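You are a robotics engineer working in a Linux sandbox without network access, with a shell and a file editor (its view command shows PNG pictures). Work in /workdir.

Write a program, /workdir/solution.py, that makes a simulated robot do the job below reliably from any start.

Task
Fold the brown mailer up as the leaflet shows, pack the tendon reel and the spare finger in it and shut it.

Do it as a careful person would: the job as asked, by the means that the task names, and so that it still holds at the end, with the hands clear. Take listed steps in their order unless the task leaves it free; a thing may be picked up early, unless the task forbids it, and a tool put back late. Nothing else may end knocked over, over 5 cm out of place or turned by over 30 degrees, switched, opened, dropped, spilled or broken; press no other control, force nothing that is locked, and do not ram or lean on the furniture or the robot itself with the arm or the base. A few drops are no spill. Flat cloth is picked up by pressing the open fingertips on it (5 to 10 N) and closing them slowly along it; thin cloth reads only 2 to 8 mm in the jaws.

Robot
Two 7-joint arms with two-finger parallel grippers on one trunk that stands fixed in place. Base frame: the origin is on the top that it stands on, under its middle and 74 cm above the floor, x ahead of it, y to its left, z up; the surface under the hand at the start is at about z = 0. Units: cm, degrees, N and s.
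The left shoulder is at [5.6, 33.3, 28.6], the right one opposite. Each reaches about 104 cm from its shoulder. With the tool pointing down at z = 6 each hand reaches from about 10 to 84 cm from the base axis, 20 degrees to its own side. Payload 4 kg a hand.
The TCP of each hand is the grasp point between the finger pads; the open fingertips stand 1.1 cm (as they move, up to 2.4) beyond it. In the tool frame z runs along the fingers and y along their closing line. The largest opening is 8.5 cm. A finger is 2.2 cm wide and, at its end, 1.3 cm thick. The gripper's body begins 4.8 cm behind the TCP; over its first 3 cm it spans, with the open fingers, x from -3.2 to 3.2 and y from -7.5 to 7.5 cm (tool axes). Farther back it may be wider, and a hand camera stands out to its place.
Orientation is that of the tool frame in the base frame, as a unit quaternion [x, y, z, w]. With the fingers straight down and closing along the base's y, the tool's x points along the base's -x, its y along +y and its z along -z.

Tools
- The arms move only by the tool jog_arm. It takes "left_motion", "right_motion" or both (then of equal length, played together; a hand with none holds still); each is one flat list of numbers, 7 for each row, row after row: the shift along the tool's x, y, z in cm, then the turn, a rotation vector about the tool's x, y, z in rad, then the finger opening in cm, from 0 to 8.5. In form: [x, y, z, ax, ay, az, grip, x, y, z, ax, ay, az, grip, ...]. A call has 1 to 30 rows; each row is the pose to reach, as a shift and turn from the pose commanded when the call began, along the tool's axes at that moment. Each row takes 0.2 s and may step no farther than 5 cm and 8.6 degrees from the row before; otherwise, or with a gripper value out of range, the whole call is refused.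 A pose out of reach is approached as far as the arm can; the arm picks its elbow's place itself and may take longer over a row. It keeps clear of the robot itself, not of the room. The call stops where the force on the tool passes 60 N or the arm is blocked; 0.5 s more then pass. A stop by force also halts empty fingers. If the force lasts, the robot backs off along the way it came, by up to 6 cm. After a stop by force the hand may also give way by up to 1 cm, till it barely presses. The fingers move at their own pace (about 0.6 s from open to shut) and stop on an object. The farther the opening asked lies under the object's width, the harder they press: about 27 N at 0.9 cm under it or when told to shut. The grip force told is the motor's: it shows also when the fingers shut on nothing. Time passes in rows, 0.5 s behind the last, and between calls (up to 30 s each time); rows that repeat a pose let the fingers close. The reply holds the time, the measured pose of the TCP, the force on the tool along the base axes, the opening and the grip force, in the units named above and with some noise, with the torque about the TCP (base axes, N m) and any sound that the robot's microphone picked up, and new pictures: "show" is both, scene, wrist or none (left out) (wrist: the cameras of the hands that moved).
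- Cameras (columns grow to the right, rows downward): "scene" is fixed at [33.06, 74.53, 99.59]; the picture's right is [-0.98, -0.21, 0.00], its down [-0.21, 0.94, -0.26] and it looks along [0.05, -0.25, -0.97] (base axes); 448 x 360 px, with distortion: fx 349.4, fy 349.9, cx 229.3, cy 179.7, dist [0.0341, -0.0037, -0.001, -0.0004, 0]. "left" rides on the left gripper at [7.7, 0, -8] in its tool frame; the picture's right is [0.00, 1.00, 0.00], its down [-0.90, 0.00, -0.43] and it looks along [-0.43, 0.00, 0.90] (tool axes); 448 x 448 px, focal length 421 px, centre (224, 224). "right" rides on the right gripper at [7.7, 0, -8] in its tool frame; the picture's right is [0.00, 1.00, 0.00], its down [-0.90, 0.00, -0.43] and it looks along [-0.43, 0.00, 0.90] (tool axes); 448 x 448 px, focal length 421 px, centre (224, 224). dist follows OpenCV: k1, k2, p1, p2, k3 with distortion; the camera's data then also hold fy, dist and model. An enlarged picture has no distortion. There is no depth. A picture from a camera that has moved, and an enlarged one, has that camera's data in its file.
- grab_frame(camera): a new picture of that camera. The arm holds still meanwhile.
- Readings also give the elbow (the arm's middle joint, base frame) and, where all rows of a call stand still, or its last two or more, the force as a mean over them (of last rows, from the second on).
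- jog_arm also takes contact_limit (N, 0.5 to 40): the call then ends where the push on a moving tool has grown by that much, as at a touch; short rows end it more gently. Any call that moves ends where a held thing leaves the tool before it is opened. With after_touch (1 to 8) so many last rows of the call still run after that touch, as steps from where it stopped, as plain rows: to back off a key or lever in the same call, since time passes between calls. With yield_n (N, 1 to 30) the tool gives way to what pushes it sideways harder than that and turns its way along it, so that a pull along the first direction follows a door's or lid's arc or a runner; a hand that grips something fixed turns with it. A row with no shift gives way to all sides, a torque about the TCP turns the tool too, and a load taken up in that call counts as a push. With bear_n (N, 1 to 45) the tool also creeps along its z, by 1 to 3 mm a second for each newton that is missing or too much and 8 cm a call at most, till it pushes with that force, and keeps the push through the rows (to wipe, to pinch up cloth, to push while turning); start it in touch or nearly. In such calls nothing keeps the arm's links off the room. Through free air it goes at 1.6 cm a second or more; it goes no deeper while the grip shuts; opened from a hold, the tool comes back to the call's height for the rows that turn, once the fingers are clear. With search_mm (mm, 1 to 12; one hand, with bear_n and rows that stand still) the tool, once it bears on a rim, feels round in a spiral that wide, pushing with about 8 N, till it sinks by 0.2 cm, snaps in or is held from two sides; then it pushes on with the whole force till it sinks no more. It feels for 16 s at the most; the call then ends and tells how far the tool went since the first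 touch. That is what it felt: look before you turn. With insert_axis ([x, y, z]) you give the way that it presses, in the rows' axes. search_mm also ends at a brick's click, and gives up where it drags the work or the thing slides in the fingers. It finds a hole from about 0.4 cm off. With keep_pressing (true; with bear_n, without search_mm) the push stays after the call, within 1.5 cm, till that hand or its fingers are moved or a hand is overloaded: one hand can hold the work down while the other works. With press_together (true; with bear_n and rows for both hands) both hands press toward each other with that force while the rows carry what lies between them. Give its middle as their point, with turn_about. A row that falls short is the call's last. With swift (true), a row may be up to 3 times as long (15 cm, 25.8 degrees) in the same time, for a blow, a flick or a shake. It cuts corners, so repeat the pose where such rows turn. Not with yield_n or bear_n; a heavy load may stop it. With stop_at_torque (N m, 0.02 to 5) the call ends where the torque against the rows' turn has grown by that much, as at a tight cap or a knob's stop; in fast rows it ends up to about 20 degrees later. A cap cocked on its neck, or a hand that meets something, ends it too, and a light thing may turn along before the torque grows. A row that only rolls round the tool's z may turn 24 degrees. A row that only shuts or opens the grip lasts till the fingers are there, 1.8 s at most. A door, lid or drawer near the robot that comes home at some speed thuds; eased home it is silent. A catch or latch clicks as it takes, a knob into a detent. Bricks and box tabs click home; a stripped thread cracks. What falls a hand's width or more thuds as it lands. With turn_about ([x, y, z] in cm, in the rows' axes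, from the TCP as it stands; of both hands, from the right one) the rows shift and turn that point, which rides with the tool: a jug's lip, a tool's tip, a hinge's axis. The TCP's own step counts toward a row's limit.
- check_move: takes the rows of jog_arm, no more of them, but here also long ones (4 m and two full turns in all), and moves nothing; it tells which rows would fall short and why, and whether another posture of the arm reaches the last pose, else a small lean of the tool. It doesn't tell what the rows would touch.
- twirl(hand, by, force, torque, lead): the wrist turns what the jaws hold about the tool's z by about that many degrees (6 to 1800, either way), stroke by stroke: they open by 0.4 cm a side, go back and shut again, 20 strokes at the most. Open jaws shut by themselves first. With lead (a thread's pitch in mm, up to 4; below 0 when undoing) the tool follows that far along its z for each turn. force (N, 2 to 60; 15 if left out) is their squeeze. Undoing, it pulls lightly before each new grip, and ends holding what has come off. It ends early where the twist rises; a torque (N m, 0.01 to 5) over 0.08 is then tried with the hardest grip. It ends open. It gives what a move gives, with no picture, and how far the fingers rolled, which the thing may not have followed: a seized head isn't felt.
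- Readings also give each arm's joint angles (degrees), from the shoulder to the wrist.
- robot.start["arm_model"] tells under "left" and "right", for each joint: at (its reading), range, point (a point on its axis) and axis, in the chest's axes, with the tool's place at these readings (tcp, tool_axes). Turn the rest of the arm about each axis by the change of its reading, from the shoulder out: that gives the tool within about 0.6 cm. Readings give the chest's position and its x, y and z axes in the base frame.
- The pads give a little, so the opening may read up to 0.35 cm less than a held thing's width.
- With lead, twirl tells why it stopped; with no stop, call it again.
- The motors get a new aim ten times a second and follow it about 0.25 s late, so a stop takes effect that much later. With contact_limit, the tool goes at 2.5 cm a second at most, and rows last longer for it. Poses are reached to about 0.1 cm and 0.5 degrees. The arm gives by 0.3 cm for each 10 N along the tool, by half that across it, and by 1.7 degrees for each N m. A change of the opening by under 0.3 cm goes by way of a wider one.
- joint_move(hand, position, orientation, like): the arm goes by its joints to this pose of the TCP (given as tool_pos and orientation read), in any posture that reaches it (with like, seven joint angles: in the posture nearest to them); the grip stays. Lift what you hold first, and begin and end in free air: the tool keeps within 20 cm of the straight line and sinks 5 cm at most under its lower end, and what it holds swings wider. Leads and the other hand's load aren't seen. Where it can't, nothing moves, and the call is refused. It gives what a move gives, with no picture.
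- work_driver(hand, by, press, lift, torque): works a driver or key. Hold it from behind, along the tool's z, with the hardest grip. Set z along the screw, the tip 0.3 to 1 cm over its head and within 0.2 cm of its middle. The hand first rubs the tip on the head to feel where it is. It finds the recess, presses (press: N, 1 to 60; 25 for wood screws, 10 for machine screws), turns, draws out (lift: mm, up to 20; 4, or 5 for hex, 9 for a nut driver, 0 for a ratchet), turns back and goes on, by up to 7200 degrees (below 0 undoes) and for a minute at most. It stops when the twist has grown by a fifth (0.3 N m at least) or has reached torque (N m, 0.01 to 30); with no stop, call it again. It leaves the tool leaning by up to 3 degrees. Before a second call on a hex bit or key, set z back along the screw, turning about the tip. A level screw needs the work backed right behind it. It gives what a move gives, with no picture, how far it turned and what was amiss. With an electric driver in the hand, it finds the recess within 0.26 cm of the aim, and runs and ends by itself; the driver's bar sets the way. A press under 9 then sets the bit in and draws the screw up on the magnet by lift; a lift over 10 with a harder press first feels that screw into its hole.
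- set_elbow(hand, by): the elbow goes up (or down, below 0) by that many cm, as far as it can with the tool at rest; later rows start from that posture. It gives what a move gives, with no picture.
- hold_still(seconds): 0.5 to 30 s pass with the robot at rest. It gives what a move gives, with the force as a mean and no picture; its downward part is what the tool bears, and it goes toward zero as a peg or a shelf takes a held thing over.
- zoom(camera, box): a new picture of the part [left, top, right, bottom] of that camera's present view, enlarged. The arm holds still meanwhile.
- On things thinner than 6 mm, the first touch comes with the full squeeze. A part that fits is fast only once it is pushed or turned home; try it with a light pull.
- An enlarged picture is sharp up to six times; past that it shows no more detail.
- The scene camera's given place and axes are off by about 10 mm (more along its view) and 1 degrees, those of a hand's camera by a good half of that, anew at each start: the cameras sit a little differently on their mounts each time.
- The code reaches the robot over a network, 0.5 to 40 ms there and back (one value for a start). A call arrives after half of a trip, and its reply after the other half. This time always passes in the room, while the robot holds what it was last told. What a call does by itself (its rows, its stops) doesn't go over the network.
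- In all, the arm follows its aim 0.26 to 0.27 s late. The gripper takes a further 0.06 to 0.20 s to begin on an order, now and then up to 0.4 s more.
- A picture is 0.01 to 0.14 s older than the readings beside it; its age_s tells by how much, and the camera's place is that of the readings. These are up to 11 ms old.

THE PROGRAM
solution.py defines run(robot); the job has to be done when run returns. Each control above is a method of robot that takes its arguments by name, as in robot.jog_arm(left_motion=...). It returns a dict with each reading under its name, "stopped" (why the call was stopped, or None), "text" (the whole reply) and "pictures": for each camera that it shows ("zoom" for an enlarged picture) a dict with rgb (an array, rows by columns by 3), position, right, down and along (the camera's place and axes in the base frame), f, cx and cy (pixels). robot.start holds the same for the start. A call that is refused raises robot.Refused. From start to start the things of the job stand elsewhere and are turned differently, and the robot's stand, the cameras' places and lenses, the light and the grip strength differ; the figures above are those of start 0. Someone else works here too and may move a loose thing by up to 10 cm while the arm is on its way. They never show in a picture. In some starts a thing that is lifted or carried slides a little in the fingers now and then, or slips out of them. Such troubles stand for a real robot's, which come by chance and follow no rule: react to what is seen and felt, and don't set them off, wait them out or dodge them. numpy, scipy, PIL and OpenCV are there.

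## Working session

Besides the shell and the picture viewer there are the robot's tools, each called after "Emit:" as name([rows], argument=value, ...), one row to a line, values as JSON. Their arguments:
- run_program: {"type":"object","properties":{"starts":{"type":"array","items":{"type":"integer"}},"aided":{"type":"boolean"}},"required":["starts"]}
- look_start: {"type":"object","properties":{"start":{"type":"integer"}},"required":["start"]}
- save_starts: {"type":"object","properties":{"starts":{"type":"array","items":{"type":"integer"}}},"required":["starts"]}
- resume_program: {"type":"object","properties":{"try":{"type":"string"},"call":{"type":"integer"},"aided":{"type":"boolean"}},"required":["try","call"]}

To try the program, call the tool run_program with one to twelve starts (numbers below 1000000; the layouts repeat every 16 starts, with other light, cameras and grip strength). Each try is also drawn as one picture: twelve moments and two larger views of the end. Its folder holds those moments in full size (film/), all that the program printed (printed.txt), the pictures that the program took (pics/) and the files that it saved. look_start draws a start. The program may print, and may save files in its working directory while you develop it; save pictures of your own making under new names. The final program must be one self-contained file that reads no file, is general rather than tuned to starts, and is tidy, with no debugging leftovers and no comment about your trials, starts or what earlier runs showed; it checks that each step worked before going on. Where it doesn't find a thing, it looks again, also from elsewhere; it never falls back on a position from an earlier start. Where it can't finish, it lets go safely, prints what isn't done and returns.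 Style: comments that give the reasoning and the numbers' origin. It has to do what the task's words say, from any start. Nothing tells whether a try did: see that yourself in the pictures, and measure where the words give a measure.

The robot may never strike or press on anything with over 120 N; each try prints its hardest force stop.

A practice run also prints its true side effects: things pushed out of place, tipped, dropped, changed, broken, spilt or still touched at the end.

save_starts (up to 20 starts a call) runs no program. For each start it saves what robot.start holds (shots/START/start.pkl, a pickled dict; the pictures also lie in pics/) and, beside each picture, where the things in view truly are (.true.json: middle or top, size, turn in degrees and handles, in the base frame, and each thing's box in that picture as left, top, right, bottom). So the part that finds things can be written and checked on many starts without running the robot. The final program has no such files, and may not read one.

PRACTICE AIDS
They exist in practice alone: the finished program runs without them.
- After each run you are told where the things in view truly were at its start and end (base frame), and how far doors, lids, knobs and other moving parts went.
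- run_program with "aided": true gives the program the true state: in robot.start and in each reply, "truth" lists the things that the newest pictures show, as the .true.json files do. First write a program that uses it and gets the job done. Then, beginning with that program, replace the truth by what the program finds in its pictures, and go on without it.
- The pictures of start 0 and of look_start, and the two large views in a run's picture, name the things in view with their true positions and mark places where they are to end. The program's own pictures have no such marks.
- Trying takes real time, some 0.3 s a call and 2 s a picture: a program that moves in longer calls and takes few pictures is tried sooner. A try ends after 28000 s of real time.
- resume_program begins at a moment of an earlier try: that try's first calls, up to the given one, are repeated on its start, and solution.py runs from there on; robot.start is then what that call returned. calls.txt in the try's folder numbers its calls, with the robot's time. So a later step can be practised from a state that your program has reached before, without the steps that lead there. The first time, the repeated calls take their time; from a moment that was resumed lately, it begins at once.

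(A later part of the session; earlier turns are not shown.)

```bash
cd /workdir; sed -n 280,396p src/b_strokes.py
```

```text
    path = [lifting(0, 1.2, 5), lifting(0, 1.2), lifting(0)] + [lifting(rolled, -0.1) for rolled in range(2, 47, 4)]
    (x, z), (shut_x, shut_z) = edge(0, 46), edge(0, 90)
    centre, depth = shut_x - CARD / 2, shut_z - (z - below)
    for share in (0.2, 0.4, 0.6, 0.8, 1, 1, 1, 1):
        opening = grip * (1 - share)
        path.append(at((x - grip / 2) * (1 - share) + centre * share + opening / 2, z - below, opening, 0, 45 + 45 * share))
    for raised in [*range(6, 91, 6), 90, 90, 90]:
        x, z = edge(raised, 90 - raised)
        path.append(at(x - CARD / 2, z - depth, 0, raised, 90 - raised))
    path += [at(x + 0.8 * opening, z - depth, opening, 90 - 6 * opening, 6 * opening) for opening in (1.7, 3.4, 5.1, grip, grip)]
    return path + [at(x + 0.8 * grip, z + 1.5, grip, 40, 36)]


def roll_stroke(side, folds, y, camera, lean):
    """Roll a raised side's inner wall over the ears and squeeze until its tab clicks home.

    One finger of the half open jaws leads the inner wall over.  By then the other one has come
    down outside the outer wall, and shutting the jaws finishes the fold.
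    """
    out, R, grip = SIGN[side] * X, leaned(upright(camera), Y, lean), 4.6

    def leading(raised, rolled, away=0.):
        now = side_folds(side, folds, raised, rolled)
        x, z = side_point(side, now, 2.3)
        slope = np.radians(raised + rolled)
        shoulder = max(0.68 * np.sin(slope) + 0.55 * np.cos(slope), 0) / max(np.sin(slope), 0.5)
        return astride(R, out, x + shoulder + away + PAD_Y + grip, y, z, grip), now

    def squeezing(opening, height, slack, rolled):
        x = HALF_X + CARD / 2 + slack - max(0.84 - opening, 0) / 2
        return astride(R, out, x, y, height, opening), side_folds(side, folds, 90, rolled)

    def shoving(raised, tilt, opening, away=0.):
        """Leaned outwards, which lifts the inner finger, the outer one pushes the outer wall."""
        tip = on_panel(f'{side} outer wall', (SIGN[side] * (HALF_X + 5.2), y), {f'{side} outer wall': raised}, -0.2) + out * away
        pose = astride(R, out, tip @ out, y, tip[2], opening)
        return swivelled(pose, tip, rot(np.cross(Z, out), tilt)), side_folds(side, folds, raised, bent)

    risen, bent = folds[f'{side} outer wall'], folds[f'{side} wall top'] + folds[f'{side} inner wall']
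    if bent < 65:
        path = [leading(40, 36, 2)] + [leading(*state) for state in (
            (40, 36), (45, 38), (50, 40), (54, 44), (58, 49), (62, 55), (65, 62), (68, 69), (70, 76), (72, 83), (74, 90), (75, 97), (77, 103))]
        path += [squeezing(grip, 5.8, 1.2, 96), squeezing(grip, 5.4, 0.6, 100)]
    else:                                                         # rolled before: its inner wall offers no face to push on
        path = [shoving(risen, 32, 7.4, 1.2)] + [shoving(raised, 32, 7.4) for raised in np.linspace(risen, 90, 8)]
        path += [shoving(90, tilt, grip + tilt * 0.08) for tilt in (26, 20, 14, 7, 0)]
    path.insert(0, (backed_off(path[0][0], 4), path[0][1]))
    path += [squeezing(*row) for row in ((grip, 4.7, 0.3, 110), (grip, 4.0, 0.3, 119), (4.2, 3.4, 0.3, 128), (3.4, 3.0, 0.3, 140),
                                         (2.6, 3.0, 0.3, 150), (1.8, 3.0, 0.2, 162), (1.2, 3.0, 0.1, 172), (0.6, 3.0, 0, 180))]
    # The tab rides on the base until it is over its slot.  The shut jaws slide down towards it and drag it in.
    bottom = 1.7 + abs(lean) / 40
    path += [squeezing(0, height, 0, 180) for height in (3.0, 3.0, *np.linspace(3.0, bottom, 9))]
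    opened = squeezing(3.0, bottom + 0.2, 1.08, 180)
    return path + [opened] * 3 + [(backed_off(opened[0], 8), opened[1])]


def seat_stroke(side, folds, camera, lean):
    """Press on top of a side whose tab has caught on the edge of its slot without clicking home."""
    R = leaned(upright(camera), Y, lean)
    on_top = pushing(f'{side} wall top', (SIGN[side] * (HALF_X + HEIGHT + 0.3), 0), folds, R)
    return [(on_top._replace(p=on_top.p + Z * height), folds) for height in (4, 0.8, 0, 0.8, 4)]


# The reel goes to the back and the spare finger across the front, clear of where the wings and the
# tuck flap come down.  `camera` is the hand's heading there, `tips` their height above the item's underside.
Item = namedtuple('Item', 'name size place camera tips yaws')
REEL = Item('tendon reel', (5, 5, 1.7), (1.0, 1.6), 90, 0.35, range(0, 360, 20))
FINGER = Item('spare finger', (11.5, 1.8, 1.9), (0, -2.1), 0, 0.7, (0, 180))
SQUEEZE = 1.2                             # asked under an item's width: the full grip
OVER_FLOOR = 1.8                          # from this high on, an item is lowered by feel


def grasp(item, camera, lean):
    """The hand round an item that lies at the origin, leaned about its closing line."""
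    R, width = leaned(upright(camera), upright(camera)[:, 0], lean), item.size[1]
    pad = Z * (item.tips + PAD_X * abs(R[2, 0]) - 0.6 * R[2, 2])  # 0.6 up from the tips
    return Pose(pad - R[:, 2] * (tip_z(width) - 0.6), R, width)


def pack_stroke(item, folds, camera, lean):
    pose = grasp(item, camera, lean)
    return [(pose._replace(p=pose.p + (*item.place, height)), folds) for height in (10, 7.5, 4.5, OVER_FLOOR)]


def wing_stroke(name, folds, yaw, outward, forward):
    """Lift a wing's edge on the flank of the shut fingers, then lay it flat on the lid with their tip."""
    out, furthest, rest = PANELS[name].out, 175, 92
    R = leaned(leaned(upright(yaw), out, outward), -Y, forward)
    shaft = -R[:, 2] @ placement('lid', folds)[0]                 # towards the wrist, in the lid's axes
    flush = np.degrees(np.arctan2(shaft[2], shaft @ out))         # the wing's angle when it lies along the fingers

    def at(angle, pressing=True):
        now, level = {**folds, name: angle}, {**folds, name: max(angle, flush)}
        edge = [on_panel(name, (out[0] * 13, 17.2), state) for state in (now, level)]
        pose = pushing(name, (out[0] * (13 - 1.6), 17.2 - 1.6 * shaft[1]), level, R)
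        return pose._replace(p=pose.p + edge[0] - edge[1]), {**folds, name: angle if pressing else max(angle, rest)}

    below = at(-14)[0]
    easing = [at(angle, False) for angle in range(furthest - 15, rest - 20, -15)]
    return ([(below._replace(p=below.p + out * 3 + Z), folds), (below, folds)]
            + [at(angle) for angle in [*range(0, furthest, 10)] + [furthest] * 12]
            + easing + [(backed_off(easing[-1][0], 5), easing[-1][1])])


def tuck_stroke(folds, x, camera):
    """Take the tuck flap in the jaws and turn it up, no further than square.

    What it has left of its spring presses on the front wall and is what keeps the lid shut.
    No hold is needed: the leaning lid passes the moment on to the table.
    """
    furthest, rest = 100, 48

    def at(angle, grip=0, depth=3.):
        now = {**folds, 'tuck flap': angle}
        return on_lid_end(now, x, camera, depth, grip), now

    path = [at(0, OPEN, depth) for depth in (-3, 3)] + [at(0, grip) for grip in (6, 4, 2, 0, 0, 0, 0)]
```

```bash
cd /workdir; sed -n 1,290p src/g_job.py
```

```text
# ---------------------------------------------------------------------------- holding and sliding the card

class Holding(Looking):
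    def __init__(self, robot):
        super().__init__(robot)
        self.folds = {}                   # the angles that the steps so far were meant to leave
        self.anchor = None                # the holder's pose and the site when it first touched
        self.false_alarms = 0

    def moved_meanwhile(self, hands=HANDS):
        """Whether a glance before touching the card called for a proper look, which is then done."""
        if self.false_alarms or not self.card_has_moved(hands):
            self.false_alarms = 0
            return False
        before = self.site
        self.find_card()
        self.false_alarms = site_distance(self.site, before) < 1.5
        return True

    def take_hold(self, hand, hold, force):
        arms = self.arms
        pose = placed(self.site, hold.pose)
        if hold.kind in ('pinch', 'lid'):
            astride = backed_off(placed(self.site, hold.hover), -7)
            if arms.move(hand, [astride], contact_limit=5):
                raise Trouble('a finger met the edge that it was to pass')
            arms.move(hand, [pose._replace(grip=3.5)] + [pose] * 5)
            self.anchor, self.held = (pose, self.site), (hand, hold)
            if not 0.08 < arms.pose(hand).grip < 0.7:
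                raise Trouble('the jaws did not shut on the card')
            if hold.kind == 'pinch':
                self.seen = {**self.seen, 'front wall': 90}
        else:
            arms.move(hand, [pose._replace(p=pose.p + Z * 0.7)], stride=1.5)
            if not arms.touch(hand, -1.3 * Z, 2.5):
                raise Trouble('nothing to hold down where the card should be')
            self.anchor, self.held, self.seen = (arms.pose(hand), self.site), (hand, hold), {**self.seen, 'base': 0}
            arms.keep_pressing(hand, force)
            self.even_out(hand, force)
        self.follow_holder()

    def even_out(self, hand, force):
        """The arm twists under load: share the push between both tips and take out any drag."""
        arms = self.arms
        for _ in range(3):
            pose, push, aim = arms.pose(hand), arms.force(hand), arms.aim[hand]
            tip = pose.p + pose.R[:, 2] * tip_z(pose.grip)
            axis = unit(np.cross(pose.R[:, 1], Z))
            torque = (arms.torque(hand) - np.cross(tip - pose.p, push)) @ axis
            if abs(torque) < 0.8 * force and norm(push[:2]) < 0.15 * force:
                break
            turn = rot(axis, torque * 0.02)                       # the wrist gives 0.017 degrees per N cm
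            evened = Pose(tip + turn @ (aim.p - tip) + push * [1, 1, 0] / 35, turn @ aim.R, aim.grip)
            arms.keep_pressing(hand, force, evened)

    def follow_holder(self):
        """The card goes with the fingers that hold it, which give a little under load."""
        (then, site), now = self.anchor, self.arms.pose(self.held[0])
        turn = wrap(heading(now.R @ then.R.T @ X))
        tips = [pose.p + pose.R[:, 2] * tip_z(now.grip) for pose in (then, now)]
        centre = tips[1] + rot(Z, turn) @ (site * [1, 1, 0] - tips[0])
        self.site = np.array([*centre[:2], site[2] + turn])

    def let_go(self):
        if not self.held:
            return
        arms, (hand, hold) = self.arms, self.held
        arms.settle(hand)
        if hold.kind in ('pinch', 'lid'):
            arms.move(hand, [arms.aim[hand]._replace(grip=3.5)] * 3 + [backed_off(placed(self.site, hold.hover), -7)] * 2)
            if hold.kind == 'pinch' and not locked(self.seen):
                self.seen = {**self.seen, 'front wall': 73}       # it springs back until a side holds it
        else:
            arms.bear(hand, [arms.aim[hand]] * 6, 2.5)            # ease off first, or the card is flicked along
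            self.follow_holder()
            arms.shift(hand, Z * 1.5, stride=0.5)
        self.held = None
        arms.move(hand, [placed(self.site, hold.hover)], stride=2)

    def slide(self, slides, goal):
        """Draw the card to another site, taking a new hold wherever the last one runs out."""
        arms, route, holds, k = self.arms, slides.route(goal), slides.holds, 0
        poses = placed(route[:, None], stacked([hold.pose for hold in holds]))
        margin = {hand: np.transpose([slides.hold_margin(hand, hold, route) for hold in holds]) for hand in HANDS}
        while k < len(route) - 1:
            options = []
            for hand in HANDS:
                least = np.minimum.accumulate(margin[hand][k:])
                options += [(run - 1, min(least[run - 1, j], 3) - holds[j].pose.R[2, 2] * 4, hand, j)
                            for j, run in enumerate((least > 0.1).sum(0)) if run > 1]
            if not options:
                raise Trouble('no hand can slide the card any further')
            run, _, hand, j = max(options)
            self.let_go()
            way = [Pose(poses.p[i, j], poses.R[i, j], OPEN) for i in range(k, k + run + 1)]
            if not self.travel(hand, placed(self.site, holds[j].hover), then=way):
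                raise Trouble('no free way to the card')
            if k == 0 and self.moved_meanwhile([hand]):
                raise Trouble('the card has been moved')
            self.take_hold(hand, holds[j], 8)
            # Aim at the planned sites, whatever the hold has done to the card.
            aim = arms.aim[hand]
            grasp = Pose(to_local(self.site, aim.p), rot(Z, -self.site[2]) @ aim.R, aim.grip)
            rows = [placed(site, grasp) for site in route[k + run:k:-3][::-1]]
            if slides.pinched:
                arms.move(hand, [row._replace(p=row.p + Z * 0.1) for row in rows] + rows[-1:])
            else:
                arms.bear(hand, [aim._replace(p=row.p) for row in rows], 8, stride=0.5)
            self.follow_holder()
            self.let_go()
            k += run


# ---------------------------------------------------------------------------- bending

class Bending(Holding):
    def press_edge(self, hand, beside, out, push):
        """Slide a fingertip along the table until it presses on the card's edge.

        The card is 2.4 mm thick and the arm finds its aim to 1 mm, so the tip's height is set by
        force: it bears lightly on the table, where the arm gives 1 cm for 33 N.
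        """
        arms = self.arms
        arms.move(hand, [beside._replace(p=beside.p + Z * 0.6)], stride=1.5)
        if not arms.touch(hand, -1.0 * Z, 2.5):                   # beyond the table's edge: go by the known height
            overhangs = self.room.table.depth(beside.p + beside.R[:, 2] * 2.4) < -3
            arms.move(hand, shifted([beside], Z * (-0.3 if overhangs else 0.03)))
            arms.bear(hand, [arms.aim[hand]] * 14, push, -out)
            return True
        table = arms.pose(hand).p[2]
        lightly = min(0.5 * push, 4)
        arms.shift(hand, Z * (arms.force(hand)[2] - lightly) / 33)
        arms.shift(hand, -out * 0.8, stride=0.4)
        for attempt in range(6):
            force, above = arms.force(hand), arms.pose(hand).p[2] - table
            if above > CARD / 2:
                return False
            # More than this, and the push might all be the table's friction.
            if attempt and 0.8 < force[2] < push and force @ out > max(0.6 * force[2] + 0.3 * push, 0.7 * push):
                return True
            rise = (force[2] - lightly) / 33 - max(above, 0) * (force[2] < 0.8)
            arms.bear(hand, [arms.aim[hand]._replace(p=arms.aim[hand].p + Z * rise)] * 10, push, -out)
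        return True

    def start_flap(self, hand, lift, beside):
        """Lift a flat flap by its edge until it stays a little above the table.

        Returns where the tool met the edge, or None if the edge slipped off.
        """
        arms, turn = self.arms, rot(Z, self.site[2])
        out = turn @ lift.out
        pressing = self.press_edge(hand, beside, out, lift.push)
        felt, edge, carried = arms.pose(hand), arms.aim[hand], False
        if pressing:
            give = lift.push / 22                                 # arm and card give 1 cm for 22 N
            arc = [edge._replace(p=edge.p + out * give + turn @ swung(
                       lift, {name: share * angle for name, angle in lift.top.items()}, give))
                   for share in np.r_[np.arange(0.04, 0.6, 0.05), 0.7, 0.85, 1, 1, 1]]
            if lift.panel != 'tuck flap':
                arms.bear(hand, arc, lift.push, -out)
            else:                                                 # a constant push would buckle the lid
                arms.move(hand, arc)
            carried = norm(arms.force(hand)) > 2
            arms.move(hand, [*arc[-4:-8:-1], arc[-7]._replace(p=arc[-7].p + out * (give + 2.2))])
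        arms.move(hand, [beside._replace(p=felt.p + out * 1.8 + Z * 0.7)])
        arms.settle(hand)
        return felt.p if carried else None

    def wall_path(self, step, hand, path):
        """Start a wall that lies flat, and return the rest of its stroke from where the edge is felt."""
        arms, lift = self.arms, LIFTS[step.subject]
        if is_begun(lift, step.before):
            return path[4:]
        for _ in range(4):
            felt = self.start_flap(hand, lift, path[1])
            if felt is not None:
                break
        else:
            raise Trouble('the edge kept slipping off the finger')
        # Take the edge anew, now well up on the finger.
        out, offset = rot(Z, self.site[2]) @ lift.out, felt - path[2].p
        path[7] = path[7]._replace(p=path[7].p + out * 0.3)
        arms.move(hand, shifted(path[4:8], offset), stride=2.5)
        arms.bear(hand, [arms.aim[hand]] * 9, 0.7 * lift.push, -out)
        return shifted(path[8:], offset + out * ((arms.aim[hand].p - path[7].p - offset) @ out + 0.3))

    def raise_side(self, step, hand, path):
        """The holder tilts the card about the far side's crease meanwhile."""
        arms, holder = self.arms, OTHER[hand]
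        out, level = rot(Z, self.site[2]) @ X * SIGN[step.subject], arms.aim[holder]
        tilt = self.site * [1, 1, 0] - out * HALF_X, rot(np.cross(out, Z), SIDE_TILT)
        path, offset = [swivelled(pose, *tilt) for pose in path], 0
        arms.move(holder, [swivelled(level, *tilt)] * 2, swing=1)
        arms.move(hand, [path[1]], stride=1.5)
        if side_point(step.subject, self.seen)[1] < 1.2:          # still flat: feel for its edge
            arms.bear(hand, [arms.aim[hand]] * 12, 3.5, -out)
            offset = out * np.clip((arms.aim[hand].p - path[2].p) @ out + 0.2, -1, 1)
        stopped = arms.move(hand, shifted(path[3:], offset))
        arms.move(holder, [level] * 2, swing=1)
        return stopped

    def roll_side(self, hand, path):
        """If the tab has not clicked, take the side higher up and drag it down again while the jaws shut."""
        arms, clicks, bottom = self.arms, self.arms.clicks, path[-5]
        again = [(0, 1.1)] * 4 + [(1, 1.1), (2.2, 1.1), (2.2, 1.1)] + [(2.2 - 0.2 * k, max(0.9 - 0.15 * k, 0)) for k in range(12)]
        stopped = arms.move(hand, path[2:-4])
        for _ in range(3):
            if not stopped and arms.clicks == clicks:
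                stopped = arms.move(hand, [Pose(bottom.p + Z * up, bottom.R, grip) for up, grip in again])
        return stopped or arms.move(hand, path[-4:])

    def bend(self, step, plan):
        arms, hand = self.arms, plan.worker
        path = [placed(self.site, pose) for pose in plan.stroke]
        if step.kind == 'wall':
            path = self.wall_path(step, hand, path)
        elif step.kind != 'side' and arms.move(hand, [path[1]], contact_limit=5):
            raise Trouble('a finger met the card too early')
        step.stroked = True
        if step.kind == 'wall':
            stopped = arms.move(hand, path)
        elif step.kind == 'side':
            stopped = self.raise_side(step, hand, path)
        elif step.kind == 'roll':
            stopped = self.roll_side(hand, path)
        elif step.kind in ('square', 'seat'):
            arms.touch(hand, -1.4 * Z, 3)
            arms.bear(hand, [arms.aim[hand]] * 14, 13 if step.kind == 'square' else min(15 + 8 * len(step.tried), 45))
            stopped = arms.move(hand, path[3:], stride=0.5)
        elif step.kind == 'upright':
            # Near 150 degrees the ears come up against the sides; from there on it takes force and time.
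            lowest = np.argmin([pose.p[2] for pose in path])
            arms.move(hand, path[2:lowest])
            arms.bear(hand, [arms.aim[hand]] * 60, 35)
            stopped = arms.move(hand, path[lowest:])
        else:
            stopped = arms.move(hand, path[2:])
        self.seen = {**self.seen, **{name: angle for name, angle in step.bent.items() if angle != step.before.get(name)}}
        if self.held:
            self.follow_holder()
        if stopped:
            raise Trouble(stopped)


# ---------------------------------------------------------------------------- packing

class Packing(Bending):
    def __init__(self, robot):
        super().__init__(robot)
        self.carried = None               # (item, hand, the pose that it was picked up in)
        self.left_at = None               # where an item last left the jaws
        self.packed = []

    def picks(self, item, hand, strokes, card_dots):
        """For each stroke, the best pose to pick an item up in and its margin."""
        sites, found = self.lying[item] + np.outer(item.yaws, Z), []
        self.mind(set(self.lying) - {item})
        for *_, pose in strokes:
            poses = placed(sites, Pose(pose.p - (*item.place, OVER_FLOOR), pose.R, np.full(len(sites), min(pose.grip + 3.2, OPEN))))
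            margin = np.minimum(*(comfort(self.room, hand, poses._replace(p=poses.p + Z * up), 0) for up in (0, 9))) + 0.7
            goal, merit = polar(hand, placed(self.site, pose))[5], np.full(len(sites), -99.)
            for k in np.nonzero(margin > 0)[0]:
                above = [picked(poses, k)._replace(p=poses.p[k] + Z * up) for up in (0, 3, 6, 9)]
                margin[k] = min(margin[k], *(2 * hand_gap(pose, card_dots) - 0.8 for pose in above))
                merit[k] = min(margin[k], 2.5) - abs(polar(hand, above[0])[5] - goal) / 200
            found.append((picked(poses, merit.argmax()), margin[merit.argmax()]))
        self.mind(self.lying)
        return found

    def is_holding(self, item, hand):
        return abs(self.arms.pose(hand).grip - item.size[1]) < 0.65

    def pick(self, item, hand, stroke):
        """Look once more from just above, since the item may have been moved; then take it and lift it."""
        arms = self.arms
        for _ in range(5):
            before, [(pose, margin)] = self.lying[item], self.picks(item, hand, [stroke], self.card_dots())
            if margin < 0 or not self.travel(hand, pose._replace(p=pose.p + Z * 9), then=[pose]):
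                raise Trouble(f'the {hand} hand cannot get at the {item.name}')
            site, match = find_item([self.view(hand)], item, self.room.table, before)
            self.note(item, site) if match > 0.7 else self.locate(item)
            [(pose, margin)] = self.picks(item, hand, [stroke], self.card_dots())
            if margin > 0 and norm(pose.p + Z * 9 - arms.pose(hand).p) < 2 and norm(rotvec(pose.R.T @ arms.pose(hand).R)) < 0.2:
                break
        else:
            raise Trouble(f'the {item.name} keeps being moved')
        arms.move(hand, shifted([pose], Z * 9) + shifted([pose], Z * 3))
        if arms.move(hand, [pose], contact_limit=4):
```

```bash
cd /workdir; sed -n 290,560p src/g_job.py
```

```text
        if arms.move(hand, [pose], contact_limit=4):
            raise Trouble(f'a finger came down on the {item.name}')
        arms.grip(hand, item.size[1] - SQUEEZE)
        if not self.is_holding(item, hand):
            raise Trouble(f'the jaws missed the {item.name}')
        half = np.array(item.size) / 2
        balls = to_world(self.lying[item], np.linspace(half[1] - half[0], half[0] - half[1], 5)[:, None] * X + half[2] * Z)
        arms.loads[hand] = np.column_stack([(balls - pose.p) @ pose.R, np.full(5, half[1] + 0.4)])
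        self.carried = item, hand, arms.aim[hand]
        self.note(item, None)
        if arms.shift(hand, Z * 4, stride=1) or not self.is_holding(item, hand):
            raise Trouble(f'the {item.name} slipped out')

    def set_down(self, pose):
        """Lower what is carried to a pose, then on until it or the hand touches, and let go."""
        arms, (item, hand, _) = self.arms, self.carried
        if arms.move(hand, [pose._replace(grip=item.size[1] - SQUEEZE)], contact_limit=4) and arms.pose(hand).p[2] > pose.p[2] + 1.2:
            arms.shift(hand, Z * 3)
            raise Trouble(f'the {item.name} met something on its way down')
        if not self.is_holding(item, hand):
            raise Trouble(f'the {item.name} slipped out')
        arms.touch(hand, Z * (pose.p[2] - OVER_FLOOR - 0.2 - arms.pose(hand).p[2]), 1.5)
        arms.loads, self.carried, self.left_at = {}, None, arms.pose(hand).p
        arms.shift(hand, Z * 0.1)
        arms.grip(hand, item.size[1] + 0.8)
        arms.shift(hand, Z * 10, stride=2)

    def set_aside(self, item, swept):
        """Take an item to a free spot of the table, well away from these points."""
        strokes = pack_step(item, {}).prepare().strokes
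        _, hand, k = max((min(margin, 2.5) - lean_of(pose.R) / 50, hand, k) for hand in HANDS
                         for k, (pose, margin) in enumerate(self.picks(item, hand, strokes, self.card_dots())))
        stroke = strokes[k]
        self.pick(item, hand, stroke)
        spots = level_grid((15, 0), 75, 3).reshape(-1, 3)
        spots = spots[(self.room.table.depth(spots) > 7) & (self.room.gap(spots + Z) > 7)]
        sites = np.concatenate([spots + Z * yaw for yaw in range(0, 360, 45)])
        poses = placed(sites, Pose(stroke[-1].p - (*item.place, 0), stroke[-1].R, np.full(len(sites), item.size[1] - SQUEEZE)))
        away = spatial.KDTree(swept[:, :2]).query(sites[:, :2])[0]
        merit = (np.interp(away, [0, 9, 22], [0, 60, 73]) + np.interp(comfort(self.room, hand, poses), [0, 0.7, 2], [-99, 0, 15])
                 + np.minimum(self.room.table.depth(poses.p), 12) - 0.15 * norm(poses.p - self.arms.pose(hand).p)
                 + np.minimum(poses.p[:, 0], 15) + np.minimum(norm((sites - SHOULDER[OTHER[hand]])[:, :2]), 30))   # not behind the trunk, nor under the other arm
        for k in np.argsort(-merit)[:40:8]:
            pose = picked(poses, k)
            if self.travel(hand, pose._replace(p=pose.p + Z * 7), then=[pose]):
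                self.set_down(pose)
                return self.locate(item, self.left_at)
        raise Trouble(f'no free way to set the {item.name} aside')

    def pack(self, step, plan):
        item, hand = step.subject, plan.worker
        self.pick(item, hand, plan.stroke)
        for _ in range(3):
            path = [placed(self.site, pose._replace(grip=item.size[1] - SQUEEZE)) for pose in plan.stroke]
            if not self.travel(hand, path[0], then=path):
                raise Trouble('no free way to the box')
            if not self.moved_meanwhile([hand]):
                break
        self.set_down(path[-1])

    def is_packed(self, item):
        """Look into the box.  If the item is not there, it is looked for on the table."""
        views = []
        for _ in range(2):
            spot = to_world(self.site, (*item.place, 1.7))
            views += self.look_at_spot(spot, 30, views, 2.5)
            site, match = find_item(views[-1:], item, None, spot) if views else (spot, 0)
            if match > 0.55 and (abs(to_local(self.site, site * [1, 1, 0]))[:2] < (HALF_X - 2, HALF_Y - 0.5)).all():
                return True
        return False


# ---------------------------------------------------------------------------- the job

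class Job(Packing):
    def in_the_way(self, slides, cell):
        """The points that the card sweeps on its way to a site, and the items near them."""
        swept = to_world(slides.route(cell)[:, None], slides.rim).reshape(-1, 3)
        return swept, [item for item, site in self.lying.items() if norm((swept - site)[:, :2]).min() < 13]

    def clear_the_way(self, steps, wanted):
        """Set aside the items that keep the card from a site for the first of these steps.  Returns those."""
        self.arms.refresh()
        self.mind([])
        slides = Slides(self.room, self.site, self.folds, tight=True)
        cell = better_site(self.room, slides, steps, wanted)
        swept, items = (None, []) if cell is None else self.in_the_way(slides, cell)
        self.mind(self.lying)
        for item in items:
            self.set_aside(item, swept)
        return items

    def make_room(self, steps):
        """In tight quarters: look further, move the items, and at last make do with a narrow margin."""
        for these, wanted in ((steps, 0.9), (steps[:1], 0.25)):
            if self.reposition(these, wanted, True) or (self.lying and self.clear_the_way(these, wanted) and self.reposition(these, wanted, True)):
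                return
        if steps[0].kind == 'pack':
            self.set_aside(steps[0].subject, self.card_dots())    # to where it is easier to pick up
        steps[0].barred.clear()

    def reposition(self, steps, wanted=0.9, tight=False):
        """Slide the card to a site that suits these steps, if there is one."""
        self.arms.refresh()
        slides = Slides(self.room, self.site, self.folds, tight)
        self.rate_picks(steps, raised_dots({}))
        cell = better_site(self.room, slides, steps, wanted, self.lying.values() if steps[0].kind == 'pack' else ())
        if cell is not None and slides.cost[cell] > 0:
            for item in self.in_the_way(slides, cell)[1]:
                before = self.lying[item]
                self.locate(item, insist=False)                   # the card itself may hide it
                if norm((self.lying[item] - before)[:2]) > 1:
                    raise Trouble(f'the {item.name} has been moved')
            self.slide(slides, cell)
            self.find_card()
        return cell is not None

    def rate_picks(self, steps, card_dots):
        """A way to set an item in the box is only as good as the pick that it needs."""
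        for step in steps:
            if step.kind == 'pack':
                step.limit = {hand: np.minimum([3 * margin for _, margin in self.picks(step.subject, hand, step.prepare().strokes, card_dots)], 3)
                              for hand in HANDS}

    def choose(self, steps):
        """The ways to do the first of these steps, after sliding the card if it has none where it lies."""
        step = steps[0]
        if step.kind != 'pack':                                   # until then the items are in the way of some sites
            steps = list(itertools.takewhile(lambda later: later.kind != 'pack', steps))

        def options():
            self.rate_picks([step], self.card_dots())
            return list(itertools.islice(plans(self.room, step, self.site, self.held), 0, 24, 6))

        found = [] if any(site_distance(self.site, site) < 3 for site in step.barred) else options()
        if found and found[0].margin >= 0.8:
            return found
        self.let_go()
        if not (self.reposition(steps) or found):
            self.make_room(steps)
        return options()

    def get_ready(self, plan):
        """Bring both hands to the start of a plan, if there is a way, without a new hold being taken yet."""
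        holder, start = OTHER[plan.worker], placed(self.site, plan.stroke[0])
        if self.held and self.held[0] == holder and self.held[1] is plan.hold and self.try_flights([(plan.worker, start)]):
            return True
        self.let_go()
        if plan.hold is None:
            return self.travel(plan.worker, start, then=[placed(self.site, pose) for pose in plan.stroke])
        return self.meet({plan.worker: start, holder: placed(self.site, plan.hold.hover)})

    def attempt(self, steps):
        """One try at the first of these steps.  Returns whether the hands got as far as doing it."""
        self.pondering_since = None
        for item in LOOKS:
            if item not in self.lying and item not in self.packed:
                self.locate(item, self.left_at)
        step, options = steps[0], self.choose(steps)
        if step.kind == 'pack' and options:
            self.let_go()
            step.tried.append((options[0].worker, options[0].number))
            if len(step.tried) % 3 == 0:
                step.barred.append(self.site)
            self.pack(step, options[0])
            return True
        plan = next(filter(self.get_ready, options), None)
        if plan is None:
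            step.barred.append(self.site)
            raise Trouble('no free way to the card' if options else 'no place where the hands can do it')
        if not self.held and self.moved_meanwhile(HANDS if plan.hold else [plan.worker]):
            return False
        step.tried.append((plan.worker, plan.number))
        if plan.hold and not self.held:
            self.take_hold(OTHER[plan.worker], plan.hold, 25 if plan.hold.kind == 'rim' else 36)
        self.bend(step, plan)
        return True

    def worked(self, step, clicked):
        """Look at what a try has done."""
        if step.kind == 'pack':
            if step.subject not in self.lying and self.is_packed(step.subject):
                self.packed.append(step.subject)
                return True
            self.find_card()
            self.locate(step.subject, self.lying.get(step.subject, self.left_at))
            return False
        if self.held and self.held[1].kind != 'pinch':            # that one serves for many steps, and hides little
            self.let_go()
        self.find_card(step)
        unheard = step.kind in ('roll', 'seat') and not clicked and len(step.tried) < 4
        return step.is_done(self.seen) and not unheard

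    def back_off(self):
        """After a mishap: put down what is carried and take both hands off the card."""
        arms = self.arms
        for hand in HANDS:
            arms.settle(hand, True)
        if self.carried:
            item, hand, taken = self.carried
            self.left_at = arms.pose(hand).p
            if self.is_holding(item, hand) and self.travel(hand, taken._replace(p=taken.p + Z * 6)):
                self.set_down(taken._replace(p=taken.p + Z * OVER_FLOOR))
                self.note(item, self.left_at * [1, 1, 0])
            arms.loads, self.carried = {}, None
        for hand in HANDS:
            if arms.pose(hand).p[2] < 24 and not (self.held and self.held[0] == hand):
                arms.grip(hand, min(arms.pose(hand).grip + 3.5, OPEN))
                arms.move(hand, [backed_off(arms.aim[hand], 7)], stride=1.5)
        self.let_go()

    def recover(self):
        self.pondering_since = None
        for _ in range(2):
            with contextlib.suppress(Trouble):
                return self.back_off()

    def judge(self, step, clicked):
        """A mishap on the way to a look is no reason to give up yet."""
        for _ in range(2):
            try:
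                return self.worked(step, clicked)
            except Trouble:
                self.recover()
        return self.worked(step, clicked)

    def do(self, steps, tries=10):
        """Try the first of these steps until it is seen to have worked."""
        step, clicks = steps[0], self.arms.clicks
        if step.kind == 'upright':                                # the lid's crease may have taken more of the bend, or less
            step = step.again(self.seen)
        for _ in range(tries):
            if step.kind == 'roll' and not locked(self.seen) and self.seen['back wall'] < SQUARE:
                with contextlib.suppress(Trouble):                # it helps, but the side may lock without it
                    self.do([square_step(step.before), step], 1)
            step.stroked = False
            try:
                if not self.attempt([step, *steps[1:]]):
                    continue
                why = 'it did not stay'
            except Trouble as trouble:
                why = str(trouble)
                self.recover()
            if self.judge(step, self.arms.clicks > clicks):
                self.folds = step.after
                return
            print(f'Trying again to {step.title}: {why}.')
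            if step.kind in ('wall', 'upright', 'ear', 'roll', 'seat', 'shut'):
                step = step.again(self.seen)
        raise Trouble('it failed time and again')


def run(robot):
    job, steps = Job(robot), leaflet_steps()
    try:
        job.survey()
        while steps:
            job.do(steps)
            steps.pop(0)
        job.rise()
        print('The mailer is folded, packed and shut.')
    except Trouble as trouble:
        print(f'Giving up: {trouble}. Not done:', '; '.join(step.title for step in steps) or 'taking the hands away')
        job.recover()
        with contextlib.suppress(Trouble):
            job.rise()
```

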